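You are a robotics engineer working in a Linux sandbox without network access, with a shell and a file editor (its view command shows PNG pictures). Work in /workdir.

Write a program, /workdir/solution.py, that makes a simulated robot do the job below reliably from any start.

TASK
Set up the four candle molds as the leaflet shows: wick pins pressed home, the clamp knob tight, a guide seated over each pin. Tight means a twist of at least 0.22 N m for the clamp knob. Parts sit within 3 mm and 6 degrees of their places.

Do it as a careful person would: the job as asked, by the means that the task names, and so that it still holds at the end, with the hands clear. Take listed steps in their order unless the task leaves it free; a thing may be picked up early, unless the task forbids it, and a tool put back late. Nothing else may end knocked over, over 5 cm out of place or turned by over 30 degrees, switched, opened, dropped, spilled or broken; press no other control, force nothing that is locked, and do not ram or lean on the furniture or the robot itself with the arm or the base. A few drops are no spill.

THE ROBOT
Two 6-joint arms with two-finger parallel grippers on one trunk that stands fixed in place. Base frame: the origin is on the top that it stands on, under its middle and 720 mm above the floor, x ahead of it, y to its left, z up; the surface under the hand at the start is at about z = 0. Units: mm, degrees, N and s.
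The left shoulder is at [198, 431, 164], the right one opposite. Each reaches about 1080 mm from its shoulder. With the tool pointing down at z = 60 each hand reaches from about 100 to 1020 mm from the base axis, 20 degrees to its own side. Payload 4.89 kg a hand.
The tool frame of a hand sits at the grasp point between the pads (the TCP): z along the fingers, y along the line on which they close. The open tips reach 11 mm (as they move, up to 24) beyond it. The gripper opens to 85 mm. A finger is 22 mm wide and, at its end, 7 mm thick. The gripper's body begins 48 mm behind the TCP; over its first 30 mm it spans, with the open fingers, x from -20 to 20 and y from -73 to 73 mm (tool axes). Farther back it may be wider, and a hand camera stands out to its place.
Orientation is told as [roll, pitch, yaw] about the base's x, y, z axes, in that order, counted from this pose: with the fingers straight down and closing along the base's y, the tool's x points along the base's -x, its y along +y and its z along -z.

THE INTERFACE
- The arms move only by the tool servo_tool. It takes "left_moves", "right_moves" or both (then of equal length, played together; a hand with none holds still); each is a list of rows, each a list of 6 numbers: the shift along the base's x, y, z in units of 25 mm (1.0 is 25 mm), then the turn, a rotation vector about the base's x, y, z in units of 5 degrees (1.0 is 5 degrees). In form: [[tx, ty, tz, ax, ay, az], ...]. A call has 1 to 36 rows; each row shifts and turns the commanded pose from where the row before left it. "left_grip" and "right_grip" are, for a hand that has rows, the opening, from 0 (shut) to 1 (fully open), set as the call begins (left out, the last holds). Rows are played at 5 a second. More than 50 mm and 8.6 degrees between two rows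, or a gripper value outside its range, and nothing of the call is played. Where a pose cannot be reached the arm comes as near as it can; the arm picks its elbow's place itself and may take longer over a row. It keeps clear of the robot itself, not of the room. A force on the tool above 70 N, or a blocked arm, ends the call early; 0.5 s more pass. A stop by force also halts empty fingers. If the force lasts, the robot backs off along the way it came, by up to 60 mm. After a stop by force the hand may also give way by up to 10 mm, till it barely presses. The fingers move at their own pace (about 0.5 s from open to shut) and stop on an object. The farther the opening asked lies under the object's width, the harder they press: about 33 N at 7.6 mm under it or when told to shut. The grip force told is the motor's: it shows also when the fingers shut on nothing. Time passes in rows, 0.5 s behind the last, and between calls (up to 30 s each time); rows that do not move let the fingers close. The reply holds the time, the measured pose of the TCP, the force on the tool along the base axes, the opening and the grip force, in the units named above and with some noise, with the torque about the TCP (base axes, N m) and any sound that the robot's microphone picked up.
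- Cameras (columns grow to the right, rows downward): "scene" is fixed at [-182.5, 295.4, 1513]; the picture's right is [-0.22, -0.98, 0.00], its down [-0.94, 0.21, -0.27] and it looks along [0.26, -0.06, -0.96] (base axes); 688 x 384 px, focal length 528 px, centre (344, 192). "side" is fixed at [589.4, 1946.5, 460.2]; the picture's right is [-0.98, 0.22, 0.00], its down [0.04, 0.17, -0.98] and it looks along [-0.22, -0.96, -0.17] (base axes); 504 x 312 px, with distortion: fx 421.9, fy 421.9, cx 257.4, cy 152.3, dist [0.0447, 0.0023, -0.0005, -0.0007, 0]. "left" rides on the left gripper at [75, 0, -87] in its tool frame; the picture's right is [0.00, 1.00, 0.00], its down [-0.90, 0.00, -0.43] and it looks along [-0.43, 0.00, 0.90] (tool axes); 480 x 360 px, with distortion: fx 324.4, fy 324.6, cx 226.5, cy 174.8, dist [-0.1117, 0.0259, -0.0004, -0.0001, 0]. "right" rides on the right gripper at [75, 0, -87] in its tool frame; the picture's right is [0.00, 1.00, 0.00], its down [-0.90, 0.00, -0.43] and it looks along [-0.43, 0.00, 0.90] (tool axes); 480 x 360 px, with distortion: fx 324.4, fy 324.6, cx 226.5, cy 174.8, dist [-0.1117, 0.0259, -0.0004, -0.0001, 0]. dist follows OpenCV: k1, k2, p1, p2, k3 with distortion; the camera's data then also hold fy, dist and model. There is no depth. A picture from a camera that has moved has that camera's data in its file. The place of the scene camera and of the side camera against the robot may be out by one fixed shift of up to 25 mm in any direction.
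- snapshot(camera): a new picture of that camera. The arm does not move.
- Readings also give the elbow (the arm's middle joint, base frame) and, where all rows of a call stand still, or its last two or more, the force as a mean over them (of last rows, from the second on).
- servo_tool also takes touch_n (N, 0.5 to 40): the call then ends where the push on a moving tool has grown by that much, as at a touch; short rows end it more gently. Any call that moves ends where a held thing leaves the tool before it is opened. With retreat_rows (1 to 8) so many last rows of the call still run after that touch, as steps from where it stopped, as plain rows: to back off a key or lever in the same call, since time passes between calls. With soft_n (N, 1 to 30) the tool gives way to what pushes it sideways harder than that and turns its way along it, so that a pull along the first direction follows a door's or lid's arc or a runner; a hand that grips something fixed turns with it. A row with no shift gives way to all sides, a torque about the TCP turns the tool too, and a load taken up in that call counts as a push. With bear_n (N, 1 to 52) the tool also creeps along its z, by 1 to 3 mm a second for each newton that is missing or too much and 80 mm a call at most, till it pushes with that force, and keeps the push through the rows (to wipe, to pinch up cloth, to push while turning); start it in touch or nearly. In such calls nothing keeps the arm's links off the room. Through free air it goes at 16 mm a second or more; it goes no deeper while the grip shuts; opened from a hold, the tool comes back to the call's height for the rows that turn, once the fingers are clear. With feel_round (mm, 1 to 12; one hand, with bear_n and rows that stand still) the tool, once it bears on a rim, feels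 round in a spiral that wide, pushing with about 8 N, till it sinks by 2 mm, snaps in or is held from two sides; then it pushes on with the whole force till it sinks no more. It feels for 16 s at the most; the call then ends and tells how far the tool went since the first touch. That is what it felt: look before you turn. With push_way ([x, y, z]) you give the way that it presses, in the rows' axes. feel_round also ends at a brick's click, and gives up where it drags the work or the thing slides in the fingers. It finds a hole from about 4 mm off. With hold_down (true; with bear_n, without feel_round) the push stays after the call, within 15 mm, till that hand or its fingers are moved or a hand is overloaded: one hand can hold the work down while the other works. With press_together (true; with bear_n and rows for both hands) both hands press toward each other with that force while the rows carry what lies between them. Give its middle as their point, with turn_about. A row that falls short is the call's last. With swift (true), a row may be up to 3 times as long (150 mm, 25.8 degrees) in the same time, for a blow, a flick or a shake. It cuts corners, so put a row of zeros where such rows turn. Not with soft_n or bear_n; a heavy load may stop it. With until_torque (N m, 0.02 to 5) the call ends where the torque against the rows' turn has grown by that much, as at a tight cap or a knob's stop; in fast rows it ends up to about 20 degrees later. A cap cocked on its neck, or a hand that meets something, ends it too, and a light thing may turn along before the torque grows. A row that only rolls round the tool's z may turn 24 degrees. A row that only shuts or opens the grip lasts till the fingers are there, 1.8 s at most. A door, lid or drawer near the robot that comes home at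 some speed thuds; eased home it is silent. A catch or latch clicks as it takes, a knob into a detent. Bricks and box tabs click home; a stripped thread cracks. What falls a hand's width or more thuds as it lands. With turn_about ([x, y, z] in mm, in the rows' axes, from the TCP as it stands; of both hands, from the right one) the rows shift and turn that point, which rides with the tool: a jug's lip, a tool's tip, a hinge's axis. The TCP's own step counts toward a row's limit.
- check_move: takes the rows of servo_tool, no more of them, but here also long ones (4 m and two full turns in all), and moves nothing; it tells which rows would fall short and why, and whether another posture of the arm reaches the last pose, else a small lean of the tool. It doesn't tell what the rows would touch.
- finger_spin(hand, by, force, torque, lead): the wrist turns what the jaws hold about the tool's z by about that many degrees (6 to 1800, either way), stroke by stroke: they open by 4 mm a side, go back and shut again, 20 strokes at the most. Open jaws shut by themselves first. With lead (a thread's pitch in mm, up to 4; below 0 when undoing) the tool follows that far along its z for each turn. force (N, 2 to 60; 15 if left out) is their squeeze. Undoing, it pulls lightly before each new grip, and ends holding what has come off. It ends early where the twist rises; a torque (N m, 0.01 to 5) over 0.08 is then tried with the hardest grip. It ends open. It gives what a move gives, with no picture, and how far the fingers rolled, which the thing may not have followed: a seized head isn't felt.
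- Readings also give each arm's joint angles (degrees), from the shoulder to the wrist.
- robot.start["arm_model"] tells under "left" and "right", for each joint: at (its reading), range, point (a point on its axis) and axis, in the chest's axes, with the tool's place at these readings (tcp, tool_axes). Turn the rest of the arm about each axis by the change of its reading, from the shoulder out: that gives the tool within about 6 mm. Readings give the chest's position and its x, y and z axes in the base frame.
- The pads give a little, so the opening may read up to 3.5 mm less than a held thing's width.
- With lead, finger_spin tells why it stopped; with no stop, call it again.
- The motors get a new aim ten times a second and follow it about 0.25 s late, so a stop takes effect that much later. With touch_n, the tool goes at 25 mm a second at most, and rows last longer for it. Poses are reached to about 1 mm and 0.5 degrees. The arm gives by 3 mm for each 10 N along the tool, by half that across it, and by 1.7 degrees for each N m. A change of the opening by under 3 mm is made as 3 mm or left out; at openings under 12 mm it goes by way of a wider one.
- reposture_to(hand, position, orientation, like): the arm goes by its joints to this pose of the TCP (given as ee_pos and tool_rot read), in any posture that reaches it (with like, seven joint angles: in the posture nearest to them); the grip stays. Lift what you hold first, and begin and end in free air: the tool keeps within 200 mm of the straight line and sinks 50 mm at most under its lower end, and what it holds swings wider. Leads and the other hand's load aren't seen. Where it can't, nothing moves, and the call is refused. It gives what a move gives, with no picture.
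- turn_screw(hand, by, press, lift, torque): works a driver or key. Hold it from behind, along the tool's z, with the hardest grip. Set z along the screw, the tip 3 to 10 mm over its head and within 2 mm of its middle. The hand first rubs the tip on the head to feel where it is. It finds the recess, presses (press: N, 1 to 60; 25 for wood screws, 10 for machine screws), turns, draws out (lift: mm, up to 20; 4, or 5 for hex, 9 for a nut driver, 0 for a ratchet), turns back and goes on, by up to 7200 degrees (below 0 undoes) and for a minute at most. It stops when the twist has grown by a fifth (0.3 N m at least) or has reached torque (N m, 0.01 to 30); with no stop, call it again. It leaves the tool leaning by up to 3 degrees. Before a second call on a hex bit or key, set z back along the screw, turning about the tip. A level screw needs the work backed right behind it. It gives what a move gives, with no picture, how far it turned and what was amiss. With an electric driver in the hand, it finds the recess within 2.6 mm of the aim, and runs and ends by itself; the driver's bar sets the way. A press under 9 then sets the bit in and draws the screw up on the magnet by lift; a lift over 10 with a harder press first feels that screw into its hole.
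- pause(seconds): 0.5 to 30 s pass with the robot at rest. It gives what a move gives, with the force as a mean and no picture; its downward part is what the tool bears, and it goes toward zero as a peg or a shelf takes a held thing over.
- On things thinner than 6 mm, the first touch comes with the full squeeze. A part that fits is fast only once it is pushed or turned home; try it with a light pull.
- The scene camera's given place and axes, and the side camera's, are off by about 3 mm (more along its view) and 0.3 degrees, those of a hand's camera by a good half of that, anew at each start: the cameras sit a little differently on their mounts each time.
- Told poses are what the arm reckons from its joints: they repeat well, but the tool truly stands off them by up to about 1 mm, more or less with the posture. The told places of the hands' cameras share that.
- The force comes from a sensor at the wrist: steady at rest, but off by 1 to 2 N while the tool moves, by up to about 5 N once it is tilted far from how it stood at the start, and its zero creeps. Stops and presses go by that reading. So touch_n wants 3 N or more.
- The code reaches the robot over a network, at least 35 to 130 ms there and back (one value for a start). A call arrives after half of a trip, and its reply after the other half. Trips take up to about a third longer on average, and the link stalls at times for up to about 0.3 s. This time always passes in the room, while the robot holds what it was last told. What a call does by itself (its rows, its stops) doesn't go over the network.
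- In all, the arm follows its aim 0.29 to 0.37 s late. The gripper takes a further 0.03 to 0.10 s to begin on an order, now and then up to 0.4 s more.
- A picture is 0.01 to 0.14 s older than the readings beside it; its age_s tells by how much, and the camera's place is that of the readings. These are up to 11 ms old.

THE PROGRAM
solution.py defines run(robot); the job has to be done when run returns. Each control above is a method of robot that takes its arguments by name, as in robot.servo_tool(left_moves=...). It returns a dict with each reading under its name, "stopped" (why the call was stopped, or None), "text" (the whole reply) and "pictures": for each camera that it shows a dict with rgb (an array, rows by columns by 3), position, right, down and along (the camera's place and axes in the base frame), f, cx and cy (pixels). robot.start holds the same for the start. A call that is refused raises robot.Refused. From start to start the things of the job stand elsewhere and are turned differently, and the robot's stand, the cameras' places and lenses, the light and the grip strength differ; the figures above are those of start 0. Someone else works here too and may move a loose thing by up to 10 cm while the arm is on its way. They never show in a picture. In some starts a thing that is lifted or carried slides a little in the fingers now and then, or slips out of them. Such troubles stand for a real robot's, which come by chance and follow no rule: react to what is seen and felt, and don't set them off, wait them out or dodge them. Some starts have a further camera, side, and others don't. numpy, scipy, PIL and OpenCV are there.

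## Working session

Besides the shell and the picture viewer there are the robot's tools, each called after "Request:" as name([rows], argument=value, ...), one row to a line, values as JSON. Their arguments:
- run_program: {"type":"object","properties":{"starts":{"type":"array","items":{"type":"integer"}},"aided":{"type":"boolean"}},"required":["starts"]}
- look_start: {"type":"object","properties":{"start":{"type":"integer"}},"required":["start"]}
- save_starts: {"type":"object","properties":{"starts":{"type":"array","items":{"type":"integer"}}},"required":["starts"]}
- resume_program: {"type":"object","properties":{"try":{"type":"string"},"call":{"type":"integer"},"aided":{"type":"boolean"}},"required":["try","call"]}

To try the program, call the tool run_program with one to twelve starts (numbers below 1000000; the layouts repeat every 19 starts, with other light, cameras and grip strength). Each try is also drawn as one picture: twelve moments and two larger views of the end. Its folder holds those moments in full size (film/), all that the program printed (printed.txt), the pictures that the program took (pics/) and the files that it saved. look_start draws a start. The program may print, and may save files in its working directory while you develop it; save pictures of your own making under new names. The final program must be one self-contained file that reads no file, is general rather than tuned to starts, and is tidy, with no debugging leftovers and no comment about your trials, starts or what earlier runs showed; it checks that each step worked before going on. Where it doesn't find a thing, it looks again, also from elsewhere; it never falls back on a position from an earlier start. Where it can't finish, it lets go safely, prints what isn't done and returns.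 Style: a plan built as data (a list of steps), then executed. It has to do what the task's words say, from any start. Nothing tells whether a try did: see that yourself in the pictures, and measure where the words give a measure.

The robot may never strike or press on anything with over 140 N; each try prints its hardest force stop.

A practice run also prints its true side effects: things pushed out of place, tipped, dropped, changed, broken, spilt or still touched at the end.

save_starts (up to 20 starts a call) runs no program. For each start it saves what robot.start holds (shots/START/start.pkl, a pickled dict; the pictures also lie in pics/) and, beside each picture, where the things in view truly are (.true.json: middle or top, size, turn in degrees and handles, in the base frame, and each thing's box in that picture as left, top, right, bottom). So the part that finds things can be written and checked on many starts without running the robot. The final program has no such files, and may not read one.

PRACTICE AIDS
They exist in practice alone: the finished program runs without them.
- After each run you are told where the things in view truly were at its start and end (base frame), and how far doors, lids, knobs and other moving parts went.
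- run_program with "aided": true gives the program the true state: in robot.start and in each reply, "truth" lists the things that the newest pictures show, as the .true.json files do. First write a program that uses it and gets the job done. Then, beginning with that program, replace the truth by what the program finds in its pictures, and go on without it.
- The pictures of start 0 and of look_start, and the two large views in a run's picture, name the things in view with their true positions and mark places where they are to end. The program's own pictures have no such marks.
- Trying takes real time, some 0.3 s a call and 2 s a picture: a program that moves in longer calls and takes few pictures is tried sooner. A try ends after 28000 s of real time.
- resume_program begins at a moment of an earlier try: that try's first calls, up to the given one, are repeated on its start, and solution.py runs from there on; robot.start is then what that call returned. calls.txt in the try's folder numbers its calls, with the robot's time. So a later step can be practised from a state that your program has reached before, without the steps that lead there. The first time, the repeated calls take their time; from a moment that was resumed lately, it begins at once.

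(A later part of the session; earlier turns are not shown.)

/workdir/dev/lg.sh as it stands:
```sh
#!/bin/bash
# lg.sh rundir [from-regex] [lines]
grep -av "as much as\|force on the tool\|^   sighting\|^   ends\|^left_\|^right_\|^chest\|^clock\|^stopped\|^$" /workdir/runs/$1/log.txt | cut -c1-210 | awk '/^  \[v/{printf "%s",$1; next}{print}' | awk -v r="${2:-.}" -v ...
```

Request:
run_program(starts=[38,39,40,41,42,43,44,45,46,47], aided=false)

```text
start 38: the program ran to its end; ended at 1414 s after 537 calls; force stops 0; side effects: none; picture: runs/031_start38/film.png
truly, at the start (base frame, mm): mold base middle [285.0, 202.0, 62.0], turned -94.0 degrees; rubber seal middle [172.0, 608.0, 12.0], turned 1.0 degrees; mold tube middle [414.0, 521.0, 38.0], turned -76.0 degrees; pin guide middle [131.0, -51.0, 10.0], turned -68.0 degrees; rubber seal middle [90.0, 270.0, 12.0], turned -82.0 degrees; mold tube middle [445.0, 293.0, 38.0], turned 20.0 degrees; pin guide middle [121.0, 187.0, 10.0], turned 112.0 degrees; rubber seal middle [198.0, 406.0, 12.0], turned -24.0 degrees; mold tube middle [319.0, 424.0, 38.0], turned 88.0 degrees; pin guide middle [477.0, -160.0, 10.0], turned 85.0 degrees; rubber seal middle [307.0, 672.0, 12.0], turned -4.0 degrees; mold tube middle [164.0, 510.0, 38.0], turned 118.0 degrees; pin guide middle [455.0, 145.0, 10.0], turned 56.0 degrees; clamp plate middle [101.0, -197.0, 12.0], turned 9.0 degrees; wick pin middle [285.0, 8.0, 63.0], turned -90.0 degrees; wick pin middle [285.0, -32.0, 63.0], turned -90.0 degrees
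truly, at the end (base frame, mm): mold base middle [285.0, 202.0, 62.0], turned -94.0 degrees; rubber seal middle [330.0, 241.0, 23.0], turned -162.0 degrees; mold tube middle [323.0, 157.0, 63.0], turned -66.0 degrees; pin guide middle [324.0, 157.0, 103.0], turned 41.0 degrees; rubber seal middle [245.0, 247.0, 23.0], turned 139.0 degrees; mold tube middle [240.0, 162.0, 63.0], turned 91.0 degrees; pin guide middle [245.0, 247.0, 103.0], turned 41.0 degrees; rubber seal middle [323.0, 157.0, 23.0], turned -58.0 degrees; mold tube middle [245.0, 247.0, 63.0], turned 39.0 degrees; pin guide middle [330.0, 241.0, 103.0], turned -49.0 degrees; rubber seal middle [240.0, 163.0, 23.0], turned 7.0 degrees; mold tube middle [330.0, 241.0, 63.0], turned -94.0 degrees; pin guide middle [239.0, 162.0, 103.0], turned 131.0 degrees; clamp plate middle [285.0, 202.0, 101.0], turned -4.0 degrees; wick pin middle [245.0, 247.0, 74.0], turned -26.0 degrees; wick pin middle [240.0, 163.0, 75.0], turned -117.0 degrees
seat rubber seal 4: the rubber seal is not where it should be
The four molds are set up.

start 39: the program ran to its end; ended at 1333 s after 507 calls; force stops 0; side effects: none; picture: runs/031_start39/film.png
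truly, at the start (base frame, mm): mold base middle [393.0, -41.0, 62.0], turned -71.0 degrees; rubber seal middle [497.0, 318.0, 12.0], turned -162.0 degrees; mold tube middle [178.0, 41.0, 38.0], turned 72.0 degrees; pin guide middle [474.0, -252.0, 10.0], turned 150.0 degrees; rubber seal middle [316.0, 163.0, 12.0], turned -102.0 degrees; mold tube middle [72.0, 133.0, 38.0], turned -57.0 degrees; pin guide middle [495.0, -320.0, 10.0], turned 84.0 degrees; rubber seal middle [92.0, 286.0, 12.0], turned 107.0 degrees; mold tube middle [296.0, 251.0, 38.0], turned 123.0 degrees; pin guide middle [350.0, -225.0, 10.0], turned 28.0 degrees; rubber seal middle [217.0, 348.0, 12.0], turned 15.0 degrees; mold tube middle [273.0, 505.0, 38.0], turned -100.0 degrees; pin guide middle [90.0, -100.0, 10.0], turned 38.0 degrees; clamp plate middle [263.0, -395.0, 12.0], turned -65.0 degrees; wick pin middle [217.0, -168.0, 63.0], turned -85.0 degrees; wick pin middle [220.0, -208.0, 63.0], turned -85.0 degrees
truly, at the end (base frame, mm): mold base middle [392.0, -41.0, 62.0], turned -71.0 degrees; rubber seal middle [339.0, -15.0, 23.0], turned -85.0 degrees; mold tube middle [419.0, 13.0, 63.0], turned 49.0 degrees; pin guide middle [366.0, -94.0, 103.0], turned -26.0 degrees; rubber seal middle [418.0, 13.0, 23.0], turned 38.0 degrees; mold tube middle [367.0, -94.0, 63.0], turned 52.0 degrees; pin guide middle [447.0, -67.0, 103.0], turned -116.0 degrees; rubber seal middle [446.0, -67.0, 23.0], turned 22.0 degrees; mold tube middle [339.0, -16.0, 63.0], turned -172.0 degrees; pin guide middle [419.0, 14.0, 103.0], turned -25.0 degrees; rubber seal middle [367.0, -95.0, 23.0], turned -42.0 degrees; mold tube middle [446.0, -66.0, 63.0], turned 174.0 degrees; pin guide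 middle [340.0, -15.0, 103.0], turned -116.0 degrees; clamp plate middle [393.0, -40.0, 101.0], turned 19.0 degrees; wick pin middle [418.0, 13.0, 74.0], turned 103.0 degrees; wick pin middle [339.0, -15.0, 74.0], turned -6.0 degrees
seat rubber seal 2: the rubber seal has left the left hand
The four molds are set up.

start 40: the program ran to its end; ended at 1365 s after 492 calls; force stops 0; side effects: none; picture: runs/031_start40/film.png
truly, at the start (base frame, mm): mold base middle [309.0, 125.0, 62.0], turned 90.0 degrees; rubber seal middle [435.0, 478.0, 12.0], turned 169.0 degrees; mold tube middle [196.0, 316.0, 38.0], turned -34.0 degrees; pin guide middle [143.0, -32.0, 10.0], turned 156.0 degrees; rubber seal middle [391.0, 294.0, 12.0], turned -28.0 degrees; mold tube middle [231.0, 451.0, 38.0], turned 82.0 degrees; pin guide middle [427.0, -178.0, 10.0], turned 10.0 degrees; rubber seal middle [80.0, 184.0, 12.0], turned -12.0 degrees; mold tube middle [326.0, 526.0, 38.0], turned 175.0 degrees; pin guide middle [179.0, 135.0, 10.0], turned -65.0 degrees; rubber seal middle [198.0, 542.0, 12.0], turned 149.0 degrees; mold tube middle [291.0, 258.0, 38.0], turned -87.0 degrees; pin guide middle [182.0, -193.0, 10.0], turned -143.0 degrees; clamp plate middle [417.0, -336.0, 12.0], turned -174.0 degrees; wick pin middle [261.0, -63.0, 63.0], turned -69.0 degrees; wick pin middle [275.0, -100.0, 63.0], turned -69.0 degrees
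truly, at the end (base frame, mm): mold base middle [309.0, 126.0, 62.0], turned 90.0 degrees; rubber seal middle [267.0, 83.0, 23.0], turned -147.0 degrees; mold tube middle [267.0, 168.0, 63.0], turned 177.0 degrees; pin guide middle [266.0, 168.0, 103.0], turned 45.0 degrees; rubber seal middle [351.0, 168.0, 23.0], turned 62.0 degrees; mold tube middle [352.0, 83.0, 63.0], turned -8.0 degrees; pin guide middle [267.0, 83.0, 103.0], turned 135.0 degrees; rubber seal middle [267.0, 168.0, 23.0], turned -146.0 degrees; mold tube middle [267.0, 83.0, 63.0], turned -140.0 degrees; pin guide middle [352.0, 168.0, 103.0], turned 135.0 degrees; rubber seal middle [352.0, 84.0, 23.0], turned 27.0 degrees; mold tube middle [351.0, 168.0, 63.0], turned -178.0 degrees; pin guide middle [351.0, 84.0, 103.0], turned 45.0 degrees; clamp plate middle [309.0, 126.0, 101.0], turned -90.0 degrees; wick pin middle [351.0, 168.0, 74.0], turned 40.0 degrees; wick pin middle [267.0, 168.0, 74.0], turned 110.0 degrees
The four molds are set up.

start 41: the program ran to its end; ended at 1302 s after 463 calls; force stops 0; side effects: none; picture: runs/031_start41/film.png
truly, at the start (base frame, mm): mold base middle [275.0, 107.0, 62.0], turned -87.0 degrees; rubber seal middle [451.0, 367.0, 12.0], turned 92.0 degrees; mold tube middle [416.0, 261.0, 38.0], turned -87.0 degrees; pin guide middle [147.0, -36.0, 10.0], turned -120.0 degrees; rubber seal middle [62.0, 192.0, 12.0], turned 93.0 degrees; mold tube middle [315.0, 485.0, 38.0], turned -101.0 degrees; pin guide middle [526.0, -287.0, 10.0], turned 5.0 degrees; rubber seal middle [5.0, 290.0, 12.0], turned 124.0 degrees; mold tube middle [262.0, 377.0, 38.0], turned 17.0 degrees; pin guide middle [405.0, -41.0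, 10.0], turned -157.0 degrees; rubber seal middle [530.0, 429.0, 12.0], turned -67.0 degrees; mold tube middle [256.0, 260.0, 38.0], turned 2.0 degrees; pin guide middle [426.0, 153.0, 10.0], turned -142.0 degrees; clamp plate middle [254.0, -344.0, 12.0], turned 1.0 degrees; wick pin middle [308.0, -72.0, 63.0], turned -99.0 degrees; wick pin middle [295.0, -151.0, 63.0], turned -99.0 degrees
truly, at the end (base frame, mm): mold base middle [274.0, 107.0, 62.0], turned -87.0 degrees; rubber seal middle [230.0, 147.0, 23.0], turned 80.0 degrees; mold tube middle [230.0, 147.0, 63.0], turned -25.0 degrees; pin guide middle [230.0, 147.0, 103.0], turned 48.0 degrees; rubber seal middle [314.0, 151.0, 23.0], turned -174.0 degrees; mold tube middle [318.0, 67.0, 63.0], turned -139.0 degrees; pin guide middle [319.0, 67.0, 103.0], turned -132.0 degrees; rubber seal middle [319.0, 67.0, 23.0], turned 28.0 degrees; mold tube middle [235.0, 62.0, 63.0], turned -175.0 degrees; pin guide middle [235.0, 62.0, 103.0], turned -41.0 degrees; rubber seal middle [234.0, 62.0, 23.0], turned -33.0 degrees; mold tube middle [315.0, 151.0, 63.0], turned -86.0 degrees; pin guide middle [315.0, 152.0, 103.0], turned 138.0 degrees; clamp plate middle [275.0, 107.0, 101.0], turned 3.0 degrees; wick pin middle [314.0, 151.0, 74.0], turned 27.0 degrees; wick pin middle [230.0, 147.0, 74.0], turned 114.0 degrees
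The four molds are set up.

start 42: the program ran to its end; ended at 1319 s after 507 calls; force stops 0; side effects: none; picture: runs/031_start42/film.png
truly, at the start (base frame, mm): mold base middle [275.0, 200.0, 62.0], turned -90.0 degrees; rubber seal middle [180.0, 477.0, 12.0], turned 155.0 degrees; mold tube middle [132.0, 228.0, 38.0], turned -64.0 degrees; pin guide middle [328.0, 3.0, 10.0], turned -164.0 degrees; rubber seal middle [207.0, 370.0, 12.0], turned 58.0 degrees; mold tube middle [314.0, 371.0, 38.0], turned 85.0 degrees; pin guide middle [80.0, 135.0, 10.0], turned 79.0 degrees; rubber seal middle [387.0, 650.0, 12.0], turned -150.0 degrees; mold tube middle [412.0, 279.0, 38.0], turned -68.0 degrees; pin guide middle [328.0, -98.0, 10.0], turned -27.0 degrees; rubber seal middle [307.0, 520.0, 12.0], turned -159.0 degrees; mold tube middle [411.0, 384.0, 38.0], turned -153.0 degrees; pin guide middle [536.0, -25.0, 10.0], turned 127.0 degrees; clamp plate middle [216.0, -254.0, 12.0], turned -85.0 degrees; clamp knob middle [427.0, 1.0, 13.0], turned 155.0 degrees; leaflet middle [611.0, 277.0, 133.0], turned -103.0 degrees
truly, at the end (base frame, mm): mold base middle [275.0, 200.0, 62.0], turned -90.0 degrees; rubber seal middle [317.0, 158.0, 23.0], turned -115.0 degrees; mold tube middle [233.0, 242.0, 63.0], turned 177.0 degrees; pin guide middle [317.0, 243.0, 103.0], turned 135.0 degrees; rubber seal middle [317.0, 242.0, 23.0], turned 119.0 degrees; mold tube middle [232.0, 158.0, 63.0], turned 146.0 degrees; pin guide middle [233.0, 242.0, 103.0], turned -135.0 degrees; rubber seal middle [232.0, 158.0, 23.0], turned -135.0 degrees; mold tube middle [317.0, 242.0, 63.0], turned 42.0 degrees; pin guide middle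 [233.0, 158.0, 103.0], turned -45.0 degrees; rubber seal middle [232.0, 243.0, 23.0], turned 157.0 degrees; mold tube middle [317.0, 157.0, 63.0], turned -123.0 degrees; pin guide middle [317.0, 158.0, 103.0], turned -135.0 degrees; clamp plate middle [274.0, 200.0, 101.0], turned 0.0 degrees; wick pin middle [317.0, 242.0, 74.0], turned 23.0 degrees; wick pin middle [233.0, 242.0, 75.0], turned -25.0 degrees
stand mold tube 1: the mold tube is not where it should be
The four molds are set up.

start 43: the program ran to its end; ended at 1471 s after 562 calls; force stops 0; side effects: none; picture: runs/031_start43/film.png
truly, at the start (base frame, mm): mold base middle [275.0, 200.0, 62.0], turned -90.0 degrees; rubber seal middle [402.0, 52.0, 12.0], turned -120.0 degrees; mold tube middle [121.0, 306.0, 38.0], turned -112.0 degrees; pin guide middle [29.0, 90.0, 10.0], turned -131.0 degrees; rubber seal middle [182.0, 427.0, 12.0], turned 16.0 degrees; mold tube middle [445.0, 486.0, 38.0], turned -28.0 degrees; pin guide middle [426.0, 187.0, 10.0], turned 35.0 degrees; rubber seal middle [272.0, 578.0, 12.0], turned 46.0 degrees; mold tube middle [410.0, 638.0, 38.0], turned 16.0 degrees; pin guide middle [201.0, 348.0, 10.0], turned -22.0 degrees; rubber seal middle [143.0, 513.0, 12.0], turned -16.0 degrees; mold tube middle [303.0, 438.0, 38.0], turned -121.0 degrees; pin guide middle [471.0, -113.0, 10.0], turned -76.0 degrees; clamp plate middle [98.0, -216.0, 12.0], turned -178.0 degrees; wick pin middle [257.0, 57.0, 63.0], turned -67.0 degrees; wick pin middle [272.0, 20.0, 63.0], turned -67.0 degrees
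truly, at the end (base frame, mm): mold base middle [275.0, 200.0, 62.0], turned -90.0 degrees; rubber seal middle [317.0, 243.0, 23.0], turned 15.0 degrees; mold tube middle [317.0, 159.0, 63.0], turned 43.0 degrees; pin guide middle [317.0, 159.0, 103.0], turned 45.0 degrees; rubber seal middle [317.0, 159.0, 23.0], turned -71.0 degrees; mold tube middle [233.0, 243.0, 63.0], turned 18.0 degrees; pin guide middle [317.0, 243.0, 103.0], turned -45.0 degrees; rubber seal middle [232.0, 243.0, 23.0], turned 63.0 degrees; mold tube middle [233.0, 159.0, 63.0], turned 46.0 degrees; pin guide middle [233.0, 159.0, 103.0], turned -45.0 degrees; rubber seal middle [232.0, 158.0, 23.0], turned -16.0 degrees; mold tube middle [317.0, 243.0, 63.0], turned 100.0 degrees; pin guide middle [233.0, 243.0, 103.0], turned -135.0 degrees; clamp plate middle [274.0, 201.0, 101.0], turned 180.0 degrees; wick pin middle [317.0, 243.0, 74.0], turned 68.0 degrees; wick pin middle [232.0, 243.0, 74.0], turned -22.0 degrees
The four molds are set up.

start 44: the program ran to its end; ended at 1296 s after 470 calls; force stops 0; side effects: none; picture: runs/031_start44/film.png
truly, at the start (base frame, mm): mold base middle [270.0, 192.0, 62.0], turned -83.0 degrees; rubber seal middle [90.0, 233.0, 12.0], turned 50.0 degrees; mold tube middle [320.0, 455.0, 38.0], turned 9.0 degrees; pin guide middle [70.0, 92.0, 10.0], turned 116.0 degrees; rubber seal middle [340.0, 612.0, 12.0], turned -115.0 degrees; mold tube middle [446.0, 195.0, 38.0], turned -117.0 degrees; pin guide middle [382.0, 23.0, 10.0], turned 100.0 degrees; rubber seal middle [296.0, 365.0, 12.0], turned 86.0 degrees; mold tube middle [430.0, 524.0, 38.0], turned 150.0 degrees; pin guide middle [213.0, 362.0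, 10.0], turned -48.0 degrees; rubber seal middle [233.0, 518.0, 12.0], turned -70.0 degrees; mold tube middle [83.0, 550.0, 38.0], turned -42.0 degrees; pin guide middle [436.0, -10.0, 10.0], turned 53.0 degrees; clamp plate middle [403.0, -256.0, 12.0], turned -17.0 degrees; clamp knob middle [436.0, 63.0, 13.0], turned -58.0 degrees; pillar candle middle [690.0, -300.0, 60.0], turned -90.0 degrees
truly, at the end (base frame, mm): mold base middle [270.0, 193.0, 62.0], turned -83.0 degrees; rubber seal middle [224.0, 229.0, 23.0], turned 164.0 degrees; mold tube middle [223.0, 229.0, 63.0], turned 46.0 degrees; pin guide middle [224.0, 228.0, 103.0], turned -128.0 degrees; rubber seal middle [233.0, 145.0, 23.0], turned -62.0 degrees; mold tube middle [307.0, 239.0, 63.0], turned 159.0 degrees; pin guide middle [307.0, 239.0, 103.0], turned -38.0 degrees; rubber seal middle [307.0, 239.0, 23.0], turned -147.0 degrees; mold tube middle [233.0, 145.0, 63.0], turned -173.0 degrees; pin guide middle [317.0, 155.0, 103.0], turned 51.0 degrees; rubber seal middle [317.0, 156.0, 23.0], turned -169.0 degrees; mold tube middle [317.0, 155.0, 63.0], turned -36.0 degrees; pin guide middle [233.0, 146.0, 103.0], turned 142.0 degrees; clamp plate middle [270.0, 193.0, 101.0], turned 7.0 degrees; wick pin middle [307.0, 239.0, 74.0], turned 76.0 degrees; wick pin middle [224.0, 229.0, 75.0], turned 166.0 degrees
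The four molds are set up.

start 45: the program ran to its end; ended at 1459 s after 569 calls; force stops 0; side effects: none; picture: runs/031_start45/film.png
truly, at the start (base frame, mm): mold base middle [217.0, 222.0, 62.0], turned 6.0 degrees; rubber seal middle [386.0, 134.0, 12.0], turned 132.0 degrees; mold tube middle [424.0, 313.0, 38.0], turned -179.0 degrees; pin guide middle [103.0, 38.0, 10.0], turned 15.0 degrees; rubber seal middle [202.0, 389.0, 12.0], turned -106.0 degrees; mold tube middle [212.0, 484.0, 38.0], turned 134.0 degrees; pin guide middle [426.0, 63.0, 10.0], turned 167.0 degrees; rubber seal middle [451.0, 433.0, 12.0], turned 17.0 degrees; mold tube middle [179.0, 681.0, 38.0], turned -170.0 degrees; pin guide middle [310.0, 72.0, 10.0], turned -68.0 degrees; rubber seal middle [334.0, 406.0, 12.0], turned 70.0 degrees; mold tube middle [400.0, 574.0, 38.0], turned -123.0 degrees; pin guide middle [367.0, -181.0, 10.0], turned -112.0 degrees; clamp plate middle [98.0, -207.0, 12.0], turned -18.0 degrees; wick pin middle [212.0, 56.0, 63.0], turned -90.0 degrees; wick pin middle [211.0, 16.0, 63.0], turned -90.0 degrees
truly, at the end (base frame, mm): mold base middle [236.0, 193.0, 62.0], turned 4.0 degrees; rubber seal middle [275.0, 238.0, 23.0], turned -105.0 degrees; mold tube middle [275.0, 238.0, 63.0], turned 80.0 degrees; pin guide middle [281.0, 153.0, 103.0], turned -132.0 degrees; rubber seal middle [280.0, 154.0, 23.0], turned 93.0 degrees; mold tube middle [281.0, 154.0, 63.0], turned -146.0 degrees; pin guide middle [274.0, 238.0, 103.0], turned 139.0 degrees; rubber seal middle [196.0, 148.0, 23.0], turned -83.0 degrees; mold tube middle [196.0, 148.0, 63.0], turned -163.0 degrees; pin guide middle [197.0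, 148.0, 103.0], turned -41.0 degrees; rubber seal middle [191.0, 232.0, 23.0], turned -47.0 degrees; mold tube middle [190.0, 232.0, 63.0], turned -116.0 degrees; pin guide middle [191.0, 232.0, 103.0], turned -131.0 degrees; clamp plate middle [236.0, 193.0, 101.0], turned 5.0 degrees; wick pin middle [275.0, 238.0, 74.0], turned 47.0 degrees; wick pin middle [191.0, 232.0, 74.0], turned -48.0 degrees
seat rubber seal 3: the rubber seal is not where it should be
The four molds are set up.

start 46: the program ran to its end; ended at 2299 s after 841 calls; force stops 0; side effects: none; picture: runs/031_start46/film.png
truly, at the start (base frame, mm): mold base middle [362.0, 0.0, 62.0], turned 179.0 degrees; rubber seal middle [106.0, 160.0, 12.0], turned 137.0 degrees; mold tube middle [274.0, 140.0, 38.0], turned -97.0 degrees; pin guide middle [330.0, -295.0, 10.0], turned 137.0 degrees; rubber seal middle [180.0, 41.0, 12.0], turned 116.0 degrees; mold tube middle [398.0, 179.0, 38.0], turned -91.0 degrees; pin guide middle [312.0, -167.0, 10.0], turned -117.0 degrees; rubber seal middle [179.0, 282.0, 12.0], turned -110.0 degrees; mold tube middle [314.0, 273.0, 38.0], turned 155.0 degrees; pin guide middle [201.0, -46.0, 10.0], turned 168.0 degrees; rubber seal middle [201.0, 435.0, 12.0], turned -98.0 degrees; mold tube middle [362.0, 442.0, 38.0], turned 97.0 degrees; pin guide middle [381.0, -214.0, 10.0], turned 142.0 degrees; clamp plate middle [265.0, -448.0, 12.0], turned 23.0 degrees; wick pin middle [142.0, -126.0, 63.0], turned -73.0 degrees; wick pin middle [154.0, -164.0, 63.0], turned -73.0 degrees
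truly, at the end (base frame, mm): mold base middle [362.0, 0.0, 62.0], turned 179.0 degrees; rubber seal middle [321.0, 43.0, 24.0], turned -120.0 degrees; mold tube middle [321.0, 43.0, 64.0], turned -1.0 degrees; pin guide middle [330.0, -295.0, 10.0], turned 137.0 degrees; rubber seal middle [405.0, 42.0, 24.0], turned -96.0 degrees; mold tube middle [406.0, 42.0, 64.0], turned -167.0 degrees; pin guide middle [312.0, -167.0, 10.0], turned -117.0 degrees; rubber seal middle [319.0, -41.0, 24.0], turned -157.0 degrees; mold tube middle [314.0, 273.0, 38.0], turned 155.0 degrees; pin guide middle [201.0, -46.0, 10.0], turned 168.0 degrees; rubber seal middle [403.0, -42.0, 24.0], turned 156.0 degrees; mold tube middle [362.0, 442.0, 38.0], turned 97.0 degrees; pin guide middle [381.0, -214.0, 10.0], turned 142.0 degrees; clamp plate middle [265.0, -448.0, 12.0], turned 23.0 degrees; wick pin middle [405.0, 42.0, 75.0], turned 20.0 degrees; wick pin middle [320.0, 42.0, 75.0], turned 109.0 degrees
stand mold tube 2: the mold tube has left the left hand
find what is lost: not found: mold tube
find what is lost: not found: mold tube
Not done: find what is lost; stand mold tube 2; stand mold tube 3; stand mold tube 4; lay on the clamp plate; put on the clamp knob; tighten the clamp knob; seat pin guide 1; seat pin guide 2; seat pin guide 3; seat pin guide 4; look the molds over

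start 47: the program ran to its end; ended at 613 s after 281 calls; force stops 0; side effects: none; picture: runs/031_start47/film.png
truly, at the start (base frame, mm): mold base middle [275.0, 200.0, 62.0], turned -90.0 degrees; rubber seal middle [464.0, 94.0, 12.0], turned 83.0 degrees; mold tube middle [116.0, 600.0, 38.0], turned -79.0 degrees; pin guide middle [141.0, -115.0, 10.0], turned -62.0 degrees; rubber seal middle [214.0, 443.0, 12.0], turned -8.0 degrees; mold tube middle [134.0, 255.0, 38.0], turned -95.0 degrees; pin guide middle [72.0, 155.0, 10.0], turned -165.0 degrees; rubber seal middle [342.0, 533.0, 12.0], turned 97.0 degrees; mold tube middle [301.0, 447.0, 38.0], turned -152.0 degrees; pin guide middle [439.0, 285.0, 10.0], turned 174.0 degrees; rubber seal middle [317.0, 684.0, 12.0], turned -116.0 degrees; mold tube middle [415.0, 362.0, 38.0], turned 103.0 degrees; pin guide middle [587.0, -41.0, 10.0], turned -75.0 degrees; clamp plate middle [203.0, -273.0, 12.0], turned 167.0 degrees; wick pin middle [256.0, 55.0, 63.0], turned -79.0 degrees; wick pin middle [263.0, 16.0, 63.0], turned -79.0 degrees
truly, at the end (base frame, mm): mold base middle [275.0, 200.0, 62.0], turned -90.0 degrees; rubber seal middle [317.0, 242.0, 24.0], turned -158.0 degrees; mold tube middle [116.0, 600.0, 38.0], turned -79.0 degrees; pin guide middle [141.0, -115.0, 10.0], turned -62.0 degrees; rubber seal middle [214.0, 443.0, 12.0], turned -8.0 degrees; mold tube middle [134.0, 255.0, 38.0], turned -95.0 degrees; rubber seal middle [342.0, 533.0, 12.0], turned 97.0 degrees; mold tube middle [301.0, 447.0, 38.0], turned -152.0 degrees; pin guide middle [439.0, 285.0, 10.0], turned 174.0 degrees; rubber seal middle [317.0, 684.0, 12.0], turned -116.0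 degrees; mold tube middle [415.0, 362.0, 38.0], turned 103.0 degrees; pin guide middle [587.0, -41.0, 10.0], turned -75.0 degrees; clamp plate middle [203.0, -273.0, 12.0], turned 167.0 degrees; wick pin middle [254.0, 47.0, 63.0], turned -79.0 degrees; wick pin middle [260.0, 9.0, 63.0], turned -79.0 degrees; wick pin middle [268.0, -33.0, 62.0], turned -57.0 degrees
seat rubber seal 2: the rubber seal is not where it should be
seat rubber seal 2: the rubber seal is not where it should be
seat rubber seal 2: the rubber seal is not where it should be
seat rubber seal 2: the rubber seal is not where it should be
seat rubber seal 2: the rubber seal is not where it should be
seat rubber seal 2: the rubber seal is not where it should be
Not done: seat rubber seal 2; seat rubber seal 3; seat rubber seal 4; insert wick pin 1; press home wick pin 1; insert wick pin 2; press home wick pin 2; insert wick pin 3; press home wick pin 3; insert wick pin 4; press home wick pin 4; stand mold tube 1; stand mold tube 2; stand mold tube 3; stand mold tube 4; lay on the clamp plate; put on the clamp knob; tighten the clamp knob; seat pin guide 1; seat pin guide 2; seat pin guide 3; seat pin guide 4; look the molds over
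```

```bash
cd /workdir; dev/lg.sh 031_start46 "stand mold tube 2" 45 | cut -c1-170; echo; dev/lg.sh 031_start47 "seat rubber seal 1" 60 | cut -c1-170
```

```text
== stand mold tube 2 565 real 630 cpu 23
take mold tube left (274.1 140.5 70.6 | 0.0 0.0 -135.0) 0 78.0 [0. 0. 1.] 565.0
[v051  sight mold tube (-0.3 -0.4 0.0 | 0.0 0.0 0.0) 0.82 1.0
[v052  sight mold tube (-0.2 -0.1 0.0 | 0.0 0.0 0.0) 0.81 1.0
  closed 53.5 30.4 [-0.2   0.06  1.11] (274.3 140.1 70.0 | 0.1 0.0 -135.2)
   stop left stopped in row 33 (left hand): the held thing left the tool; the commanded pose is now the 42.0 (321.3 44.1 229.3 | 0.1 0.1 -46.6) [0.33 0.24 0.51] 589.5
   SOUND ['heard: thud'] 589.5
!! stand mold tube 2: the mold tube has left the left hand
== find what is lost 590 real 652 cpu 24
  examine [322.  44. 197.]
[v053[v054[v055[v056  sight mold base (-0.3 -0.1 0.0 | 0.0 0.0 -0.2) 0.85 1.0
  sight mold tube (0.2 0.7 0.0 | 0.0 0.0 0.0) 0.91 0.96
  sight pin guide (0.3 1.4 0.0 | 0.0 0.0 0.1) 0.93 1.0
   backed mold tube 47 [-0.13 -0.16 -0.19]
[v057[v058  examine [460. -31.   0.]
[v059[v060[v061[v062  sight mold base (-0.1 -0.3 0.0 | 0.0 0.0 0.1) 0.77 0.83
  sight mold tube (-0.9 1.4 0.0 | 0.0 0.0 0.0) 0.97 0.77
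   backed mold tube 254 [0.23 0.23 0.22]
   fit mold tube (544.1 -87.2 27.7 | -82.9 22.3 -96.6) 83 0.31 0.29 155 True
   fit mold tube (618.5 -103.7 51.6 | 105.6 21.6 -95.8) 104 0.27 0.28 164 False
   fit mold tube (530.0 -90.6 42.5 | -117.4 -42.1 -70.6) 110 0.26 0.43 227 False
  examine [421. -95.   0.]
[v063[v064[v065[v066  sight mold base (0.2 1.1 0.0 | 0.0 0.0 -0.0) 0.81 1.0
  sight mold tube (-1.1 0.6 0.0 | 0.0 0.0 -0.0) 0.91 0.96
  sight clamp knob (0.2 -0.9 0.0 | 0.0 0.0 -0.1) 0.86 1.0
  sight pin guide (0.3 0.6 0.0 | 0.0 0.0 0.2) 0.95 1.0
  sight pin guide (-0.8 0.2 0.0 | 0.0 0.0 -0.1) 0.98 0.75
   backed mold tube 1638 [0.47 0.46 0.46]
   fit mold tube (577.0 -92.9 80.9 | -170.6 -7.7 100.9) 168 0.19 0.44 264 True
   fit mold tube (563.0 -102.9 79.1 | -175.8 13.3 -81.7) 166 0.25 0.63 370 True
   fit mold tube (561.8 -84.8 6.5 | -8.4 5.5 -105.9) 10 0.22 0.53 328 True
  examine [339. 249.   0.]
[v067[v068[v069[v070  sight mold tube (-0.7 0.0 0.0 | 0.0 0.0 0.0) 0.82 1.0
   backed mold tube 10 [-0.23 -0.24 -0.25]
   fit mold tube (314.0 273.3 -0.1 | -0.5 -0.0 -0.0) 1 0.71 0.63 347 False
   fit mold tube (314.0 274.0 74.9 | -179.8 0.1 -0.0) 180 0.6 0.77 407 False
   fit mold tube (362.7 442.5 0.3 | -0.5 0.2 -0.0) 1 0.82 0.3 192 False
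[v071  examine [ 602. -150.    0.]
[v072[v073[v074[v075  sight clamp knob (0.3 0.3 0.0 | 0.0 0.0 0.4) 0.84 1.0
   backed mold tube 10396 [0.49 0.49 0.49]
   fit mold tube (570.5 -100.5 80.7 | 144.3 17.8 -134.1) 141 0.21 0.39 187 False
   fit mold tube (546.5 -101.2 42.5 | 113.0 21.1 154.5) 111 0.18 0.36 165 False
   fit mold tube (560.2 -98.0 65.9 | 171.4 48.8 -126.2) 131 0.18 0.37 174 True
[v076  examine [510.  21.   0.]
[v077[v078[v079[v080  sight mold base (-0.2 -0.7 0.0 | 0.0 0.0 0.3) 0.83 0.74

== seat rubber seal 1 109 real 97 cpu 9
take rubber seal left (464.2 95.2 28.3 | 0.0 0.0 105.0) 0 77.0 [0. 0. 1.] 108.6
[v017  sight rubber seal (-0.3 0.2 0.0 | 0.0 0.0 0.0) 0.99 1.0
[v018  sight rubber seal (-0.1 0.1 0.0 | 0.0 0.0 0.0) 0.95 1.0
  closed 47.2 14.9 [-0.4   0.43  2.15] (463.9 96.2 28.7 | -0.3 -0.1 105.1)
[v019  in hand (1.3 -0.3 0.0 | 0.0 0.0 -0.0) 0.63 [0.55, 0.56, 0.52, 0.18] 47.2
  sight mold base (-0.1 0.2 0.0 | 0.0 0.0 0.0) 0.93 0.41
  lowered 0.0 True [-0.2 -0.5] [0.4 0.1 0.3] 47.2
[v020  sight rubber seal (-0.1 0.2 0.0 | 0.0 0.0 -0.0) 1.0 0.62
== seat rubber seal 2 154 real 151 cpu 10
take rubber seal right (214.3 443.3 28.3 | 0.0 0.0 165.0) 0 77.0 [0. 0. 1.] 79.1
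[v021  sight rubber seal (-1.3 -0.1 0.0 | 0.0 0.0 0.0) 0.98 1.0
[v022  sight rubber seal (-0.2 0.1 0.0 | 0.0 0.0 0.0) 0.98 1.0
  closed 43.2 0.0 [-0.31 -0.44  0.02] (213.2 439.6 80.1 | -0.1 0.1 165.0)
!! seat rubber seal 2: the rubber seal is not where it should be
== find what is lost 197 real 186 cpu 12
  examine [213. 443.  12.]
[v023[v024[v025  sight rubber seal (-0.2 0.8 0.0 | 0.0 0.0 0.0) 0.98 0.79
  sight mold tube (-0.0 0.8 0.0 | 0.0 0.0 0.0) 0.86 1.0
   backed rubber seal 1502 [0.66 0.62 0.61]
   fit rubber seal (214.0 443.9 0.9 | 0.6 1.0 21.9) 1 0.87 0.8 238 True
   fit rubber seal (214.0 443.9 0.9 | 0.3 1.0 -0.0) 1 0.87 0.8 236 True
   fit rubber seal (214.0 443.9 0.9 | 1.0 -0.6 106.3) 1 0.87 0.8 236 True
  found rubber seal (214.0 443.9 0.0 | 0.0 0.0 21.9) 0 
== seat rubber seal 2 230 real 216 cpu 14
take rubber seal right (214.0 443.9 28.3 | 0.0 0.0 171.9) 0 77.0 [0. 0. 1.] 205.2
[v026  sight rubber seal (-1.2 -0.2 0.0 | 0.0 0.0 0.0) 1.0 1.0
[v027  sight rubber seal (-0.0 0.0 0.0 | 0.0 0.0 0.0) 0.97 1.0
  closed 43.2 0.2 [-0.16 -0.09 -0.15] (214.4 441.1 85.3 | -0.1 -0.1 170.8)
!! seat rubber seal 2: the rubber seal is not where it should be
== find what is lost 268 real 247 cpu 17
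  examine [213. 443.  12.]
[v028[v029[v030  sight rubber seal (0.0 0.0 0.0 | 0.0 0.0 0.0) 0.98 0.77
  sight mold tube (-0.1 -0.1 0.0 | 0.0 0.0 0.0) 0.88 1.0
   backed rubber seal 1541 [0.63 0.6  0.59]
   fit rubber seal (214.0 443.8 0.8 | -0.5 -0.6 -146.1) 1 0.85 0.79 232 True
   fit rubber seal (214.0 443.8 0.7 | -0.3 0.8 -22.3) 1 0.85 0.79 231 True
   fit rubber seal (214.0 443.8 0.7 | 0.0 0.9 -0.0) 1 0.84 0.79 231 True
  found rubber seal (214.0 443.8 0.0 | 0.0 0.0 -146.1) 0 
== seat rubber seal 2 305 real 280 cpu 19
take rubber seal right (214.0 443.8 28.3 | 0.0 0.0 168.9) 0 77.0 [0. 0. 1.] 275.3
[v031  sight rubber seal (1.3 -0.1 0.0 | 0.0 0.0 -0.0) 0.99 1.0
[v032  sight rubber seal (-0.2 -0.2 0.0 | 0.0 0.0 -0.0) 1.0 1.0
  closed 43.2 0.1 [-0.15 -0.39  0.59] (212.5 442.8 71.1 | -0.4 -0.1 169.1)
!! seat rubber seal 2: the rubber seal is not where it should be
== find what is lost 343 real 311 cpu 22
  examine [213. 443.  11.]
[v033[v034[v035  sight rubber seal (0.1 -0.3 0.0 | 0.0 0.0 0.0) 1.0 0.77
  sight mold tube (0.3 -0.3 0.0 | 0.0 0.0 0.0) 0.84 1.0
   backed rubber seal 1509 [0.68 0.67 0.62]
   fit rubber seal (214.0 443.9 0.3 | -0.1 -0.9 178.8) 1 0.85 0.79 234 True
   fit rubber seal (214.0 443.8 0.3 | 0.1 0.8 -0.0) 1 0.84 0.79 233 True
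   fit rubber seal (214.0 443.9 0.3 | 0.8 -0.0 75.1) 1 0.84 0.79 233 True
  found rubber seal (214.0 443.9 0.0 | 0.0 0.0 178.8) 0 
== seat rubber seal 2 379 real 341 cpu 24
take rubber seal right (214.0 443.9 28.3 | 0.0 0.0 163.8) 0 77.0 [0. 0. 1.] 350.6
[v036  sight rubber seal (0.9 0.6 0.0 | 0.0 0.0 0.0) 0.97 1.0
[v037  sight rubber seal (0.1 -0.0 0.0 | 0.0 0.0 0.0) 0.98 1.0
  closed 43.2 0.1 [-0.55 -0.01  0.43] (213.9 440.4 86.8 | 0.0 0.2 164.5)
!! seat rubber seal 2: the rubber seal is not where it should be
```

```bash
cd /workdir; ls; ls dev src; wc -l src/*
```

```text
dev
pics
runs
shots
solution.py
src
src_ctx5
src_ctx7
start0
dev:
a.png
b.png
build.sh
c.png
chk.py
col.py
d.png
d1.py
d2.py
devlog.py
dims1.py
dims2.py
dims3.py
e1.py
e2.py
e3.py
e4.py
e5.py
e6.py
e7.py
e8.py
ed.py
f_base.png
f_guide.png
f_guide8.png
f_knob.png
f_plate.png
f_plate8.png
f_rack.png
f_seal.png
f_seal8.png
f_tube.png
f_tube8.png
fall.py
fit0.py
from_v.py
hdr.py
inject.py
k.py
kin0.py
l2.py
layouts.pkl
layouts.py
left.png
lg.sh
lib.py
lib0.py
m8.pkl
m8_left.npy
m8_right.npy
mont.py
off.py
ortho.py
ov0.png
ov1.png
ov2.png
ov3.png
overview.py
pins.py
prof.py
right.png
rv.py
sd.py
sd2.py
smoke.py
st.py
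survey.py
sv.py
sv2.py
t1.py
t2.py
t3.py
t4.py
t5.py
t_lean.py
t_pin.py
t_pin8.py
t_seal.py
t_slid.py
t_slid2.py
t_survey.py
things.py
util.py
why.py
why2.py
why3.py
why4.py
x0.py
x1.py

src:
00_geometry.py
10_kinematics.py
20_vision.py
30_parts.py
40_arms.py
50_finding.py
55_locating.py
60_bench.py
65_search.py
70_handling.py
75_room.py
80_fitting.py
90_plan.py
   164 src/00_geometry.py
   115 src/10_kinematics.py
   381 src/20_vision.py
   218 src/30_parts.py
   246 src/40_arms.py
   119 src/50_finding.py
   112 src/55_locating.py
   180 src/60_bench.py
   290 src/65_search.py
   373 src/70_handling.py
    78 src/75_room.py
   165 src/80_fitting.py
    71 src/90_plan.py
  2512 total
```

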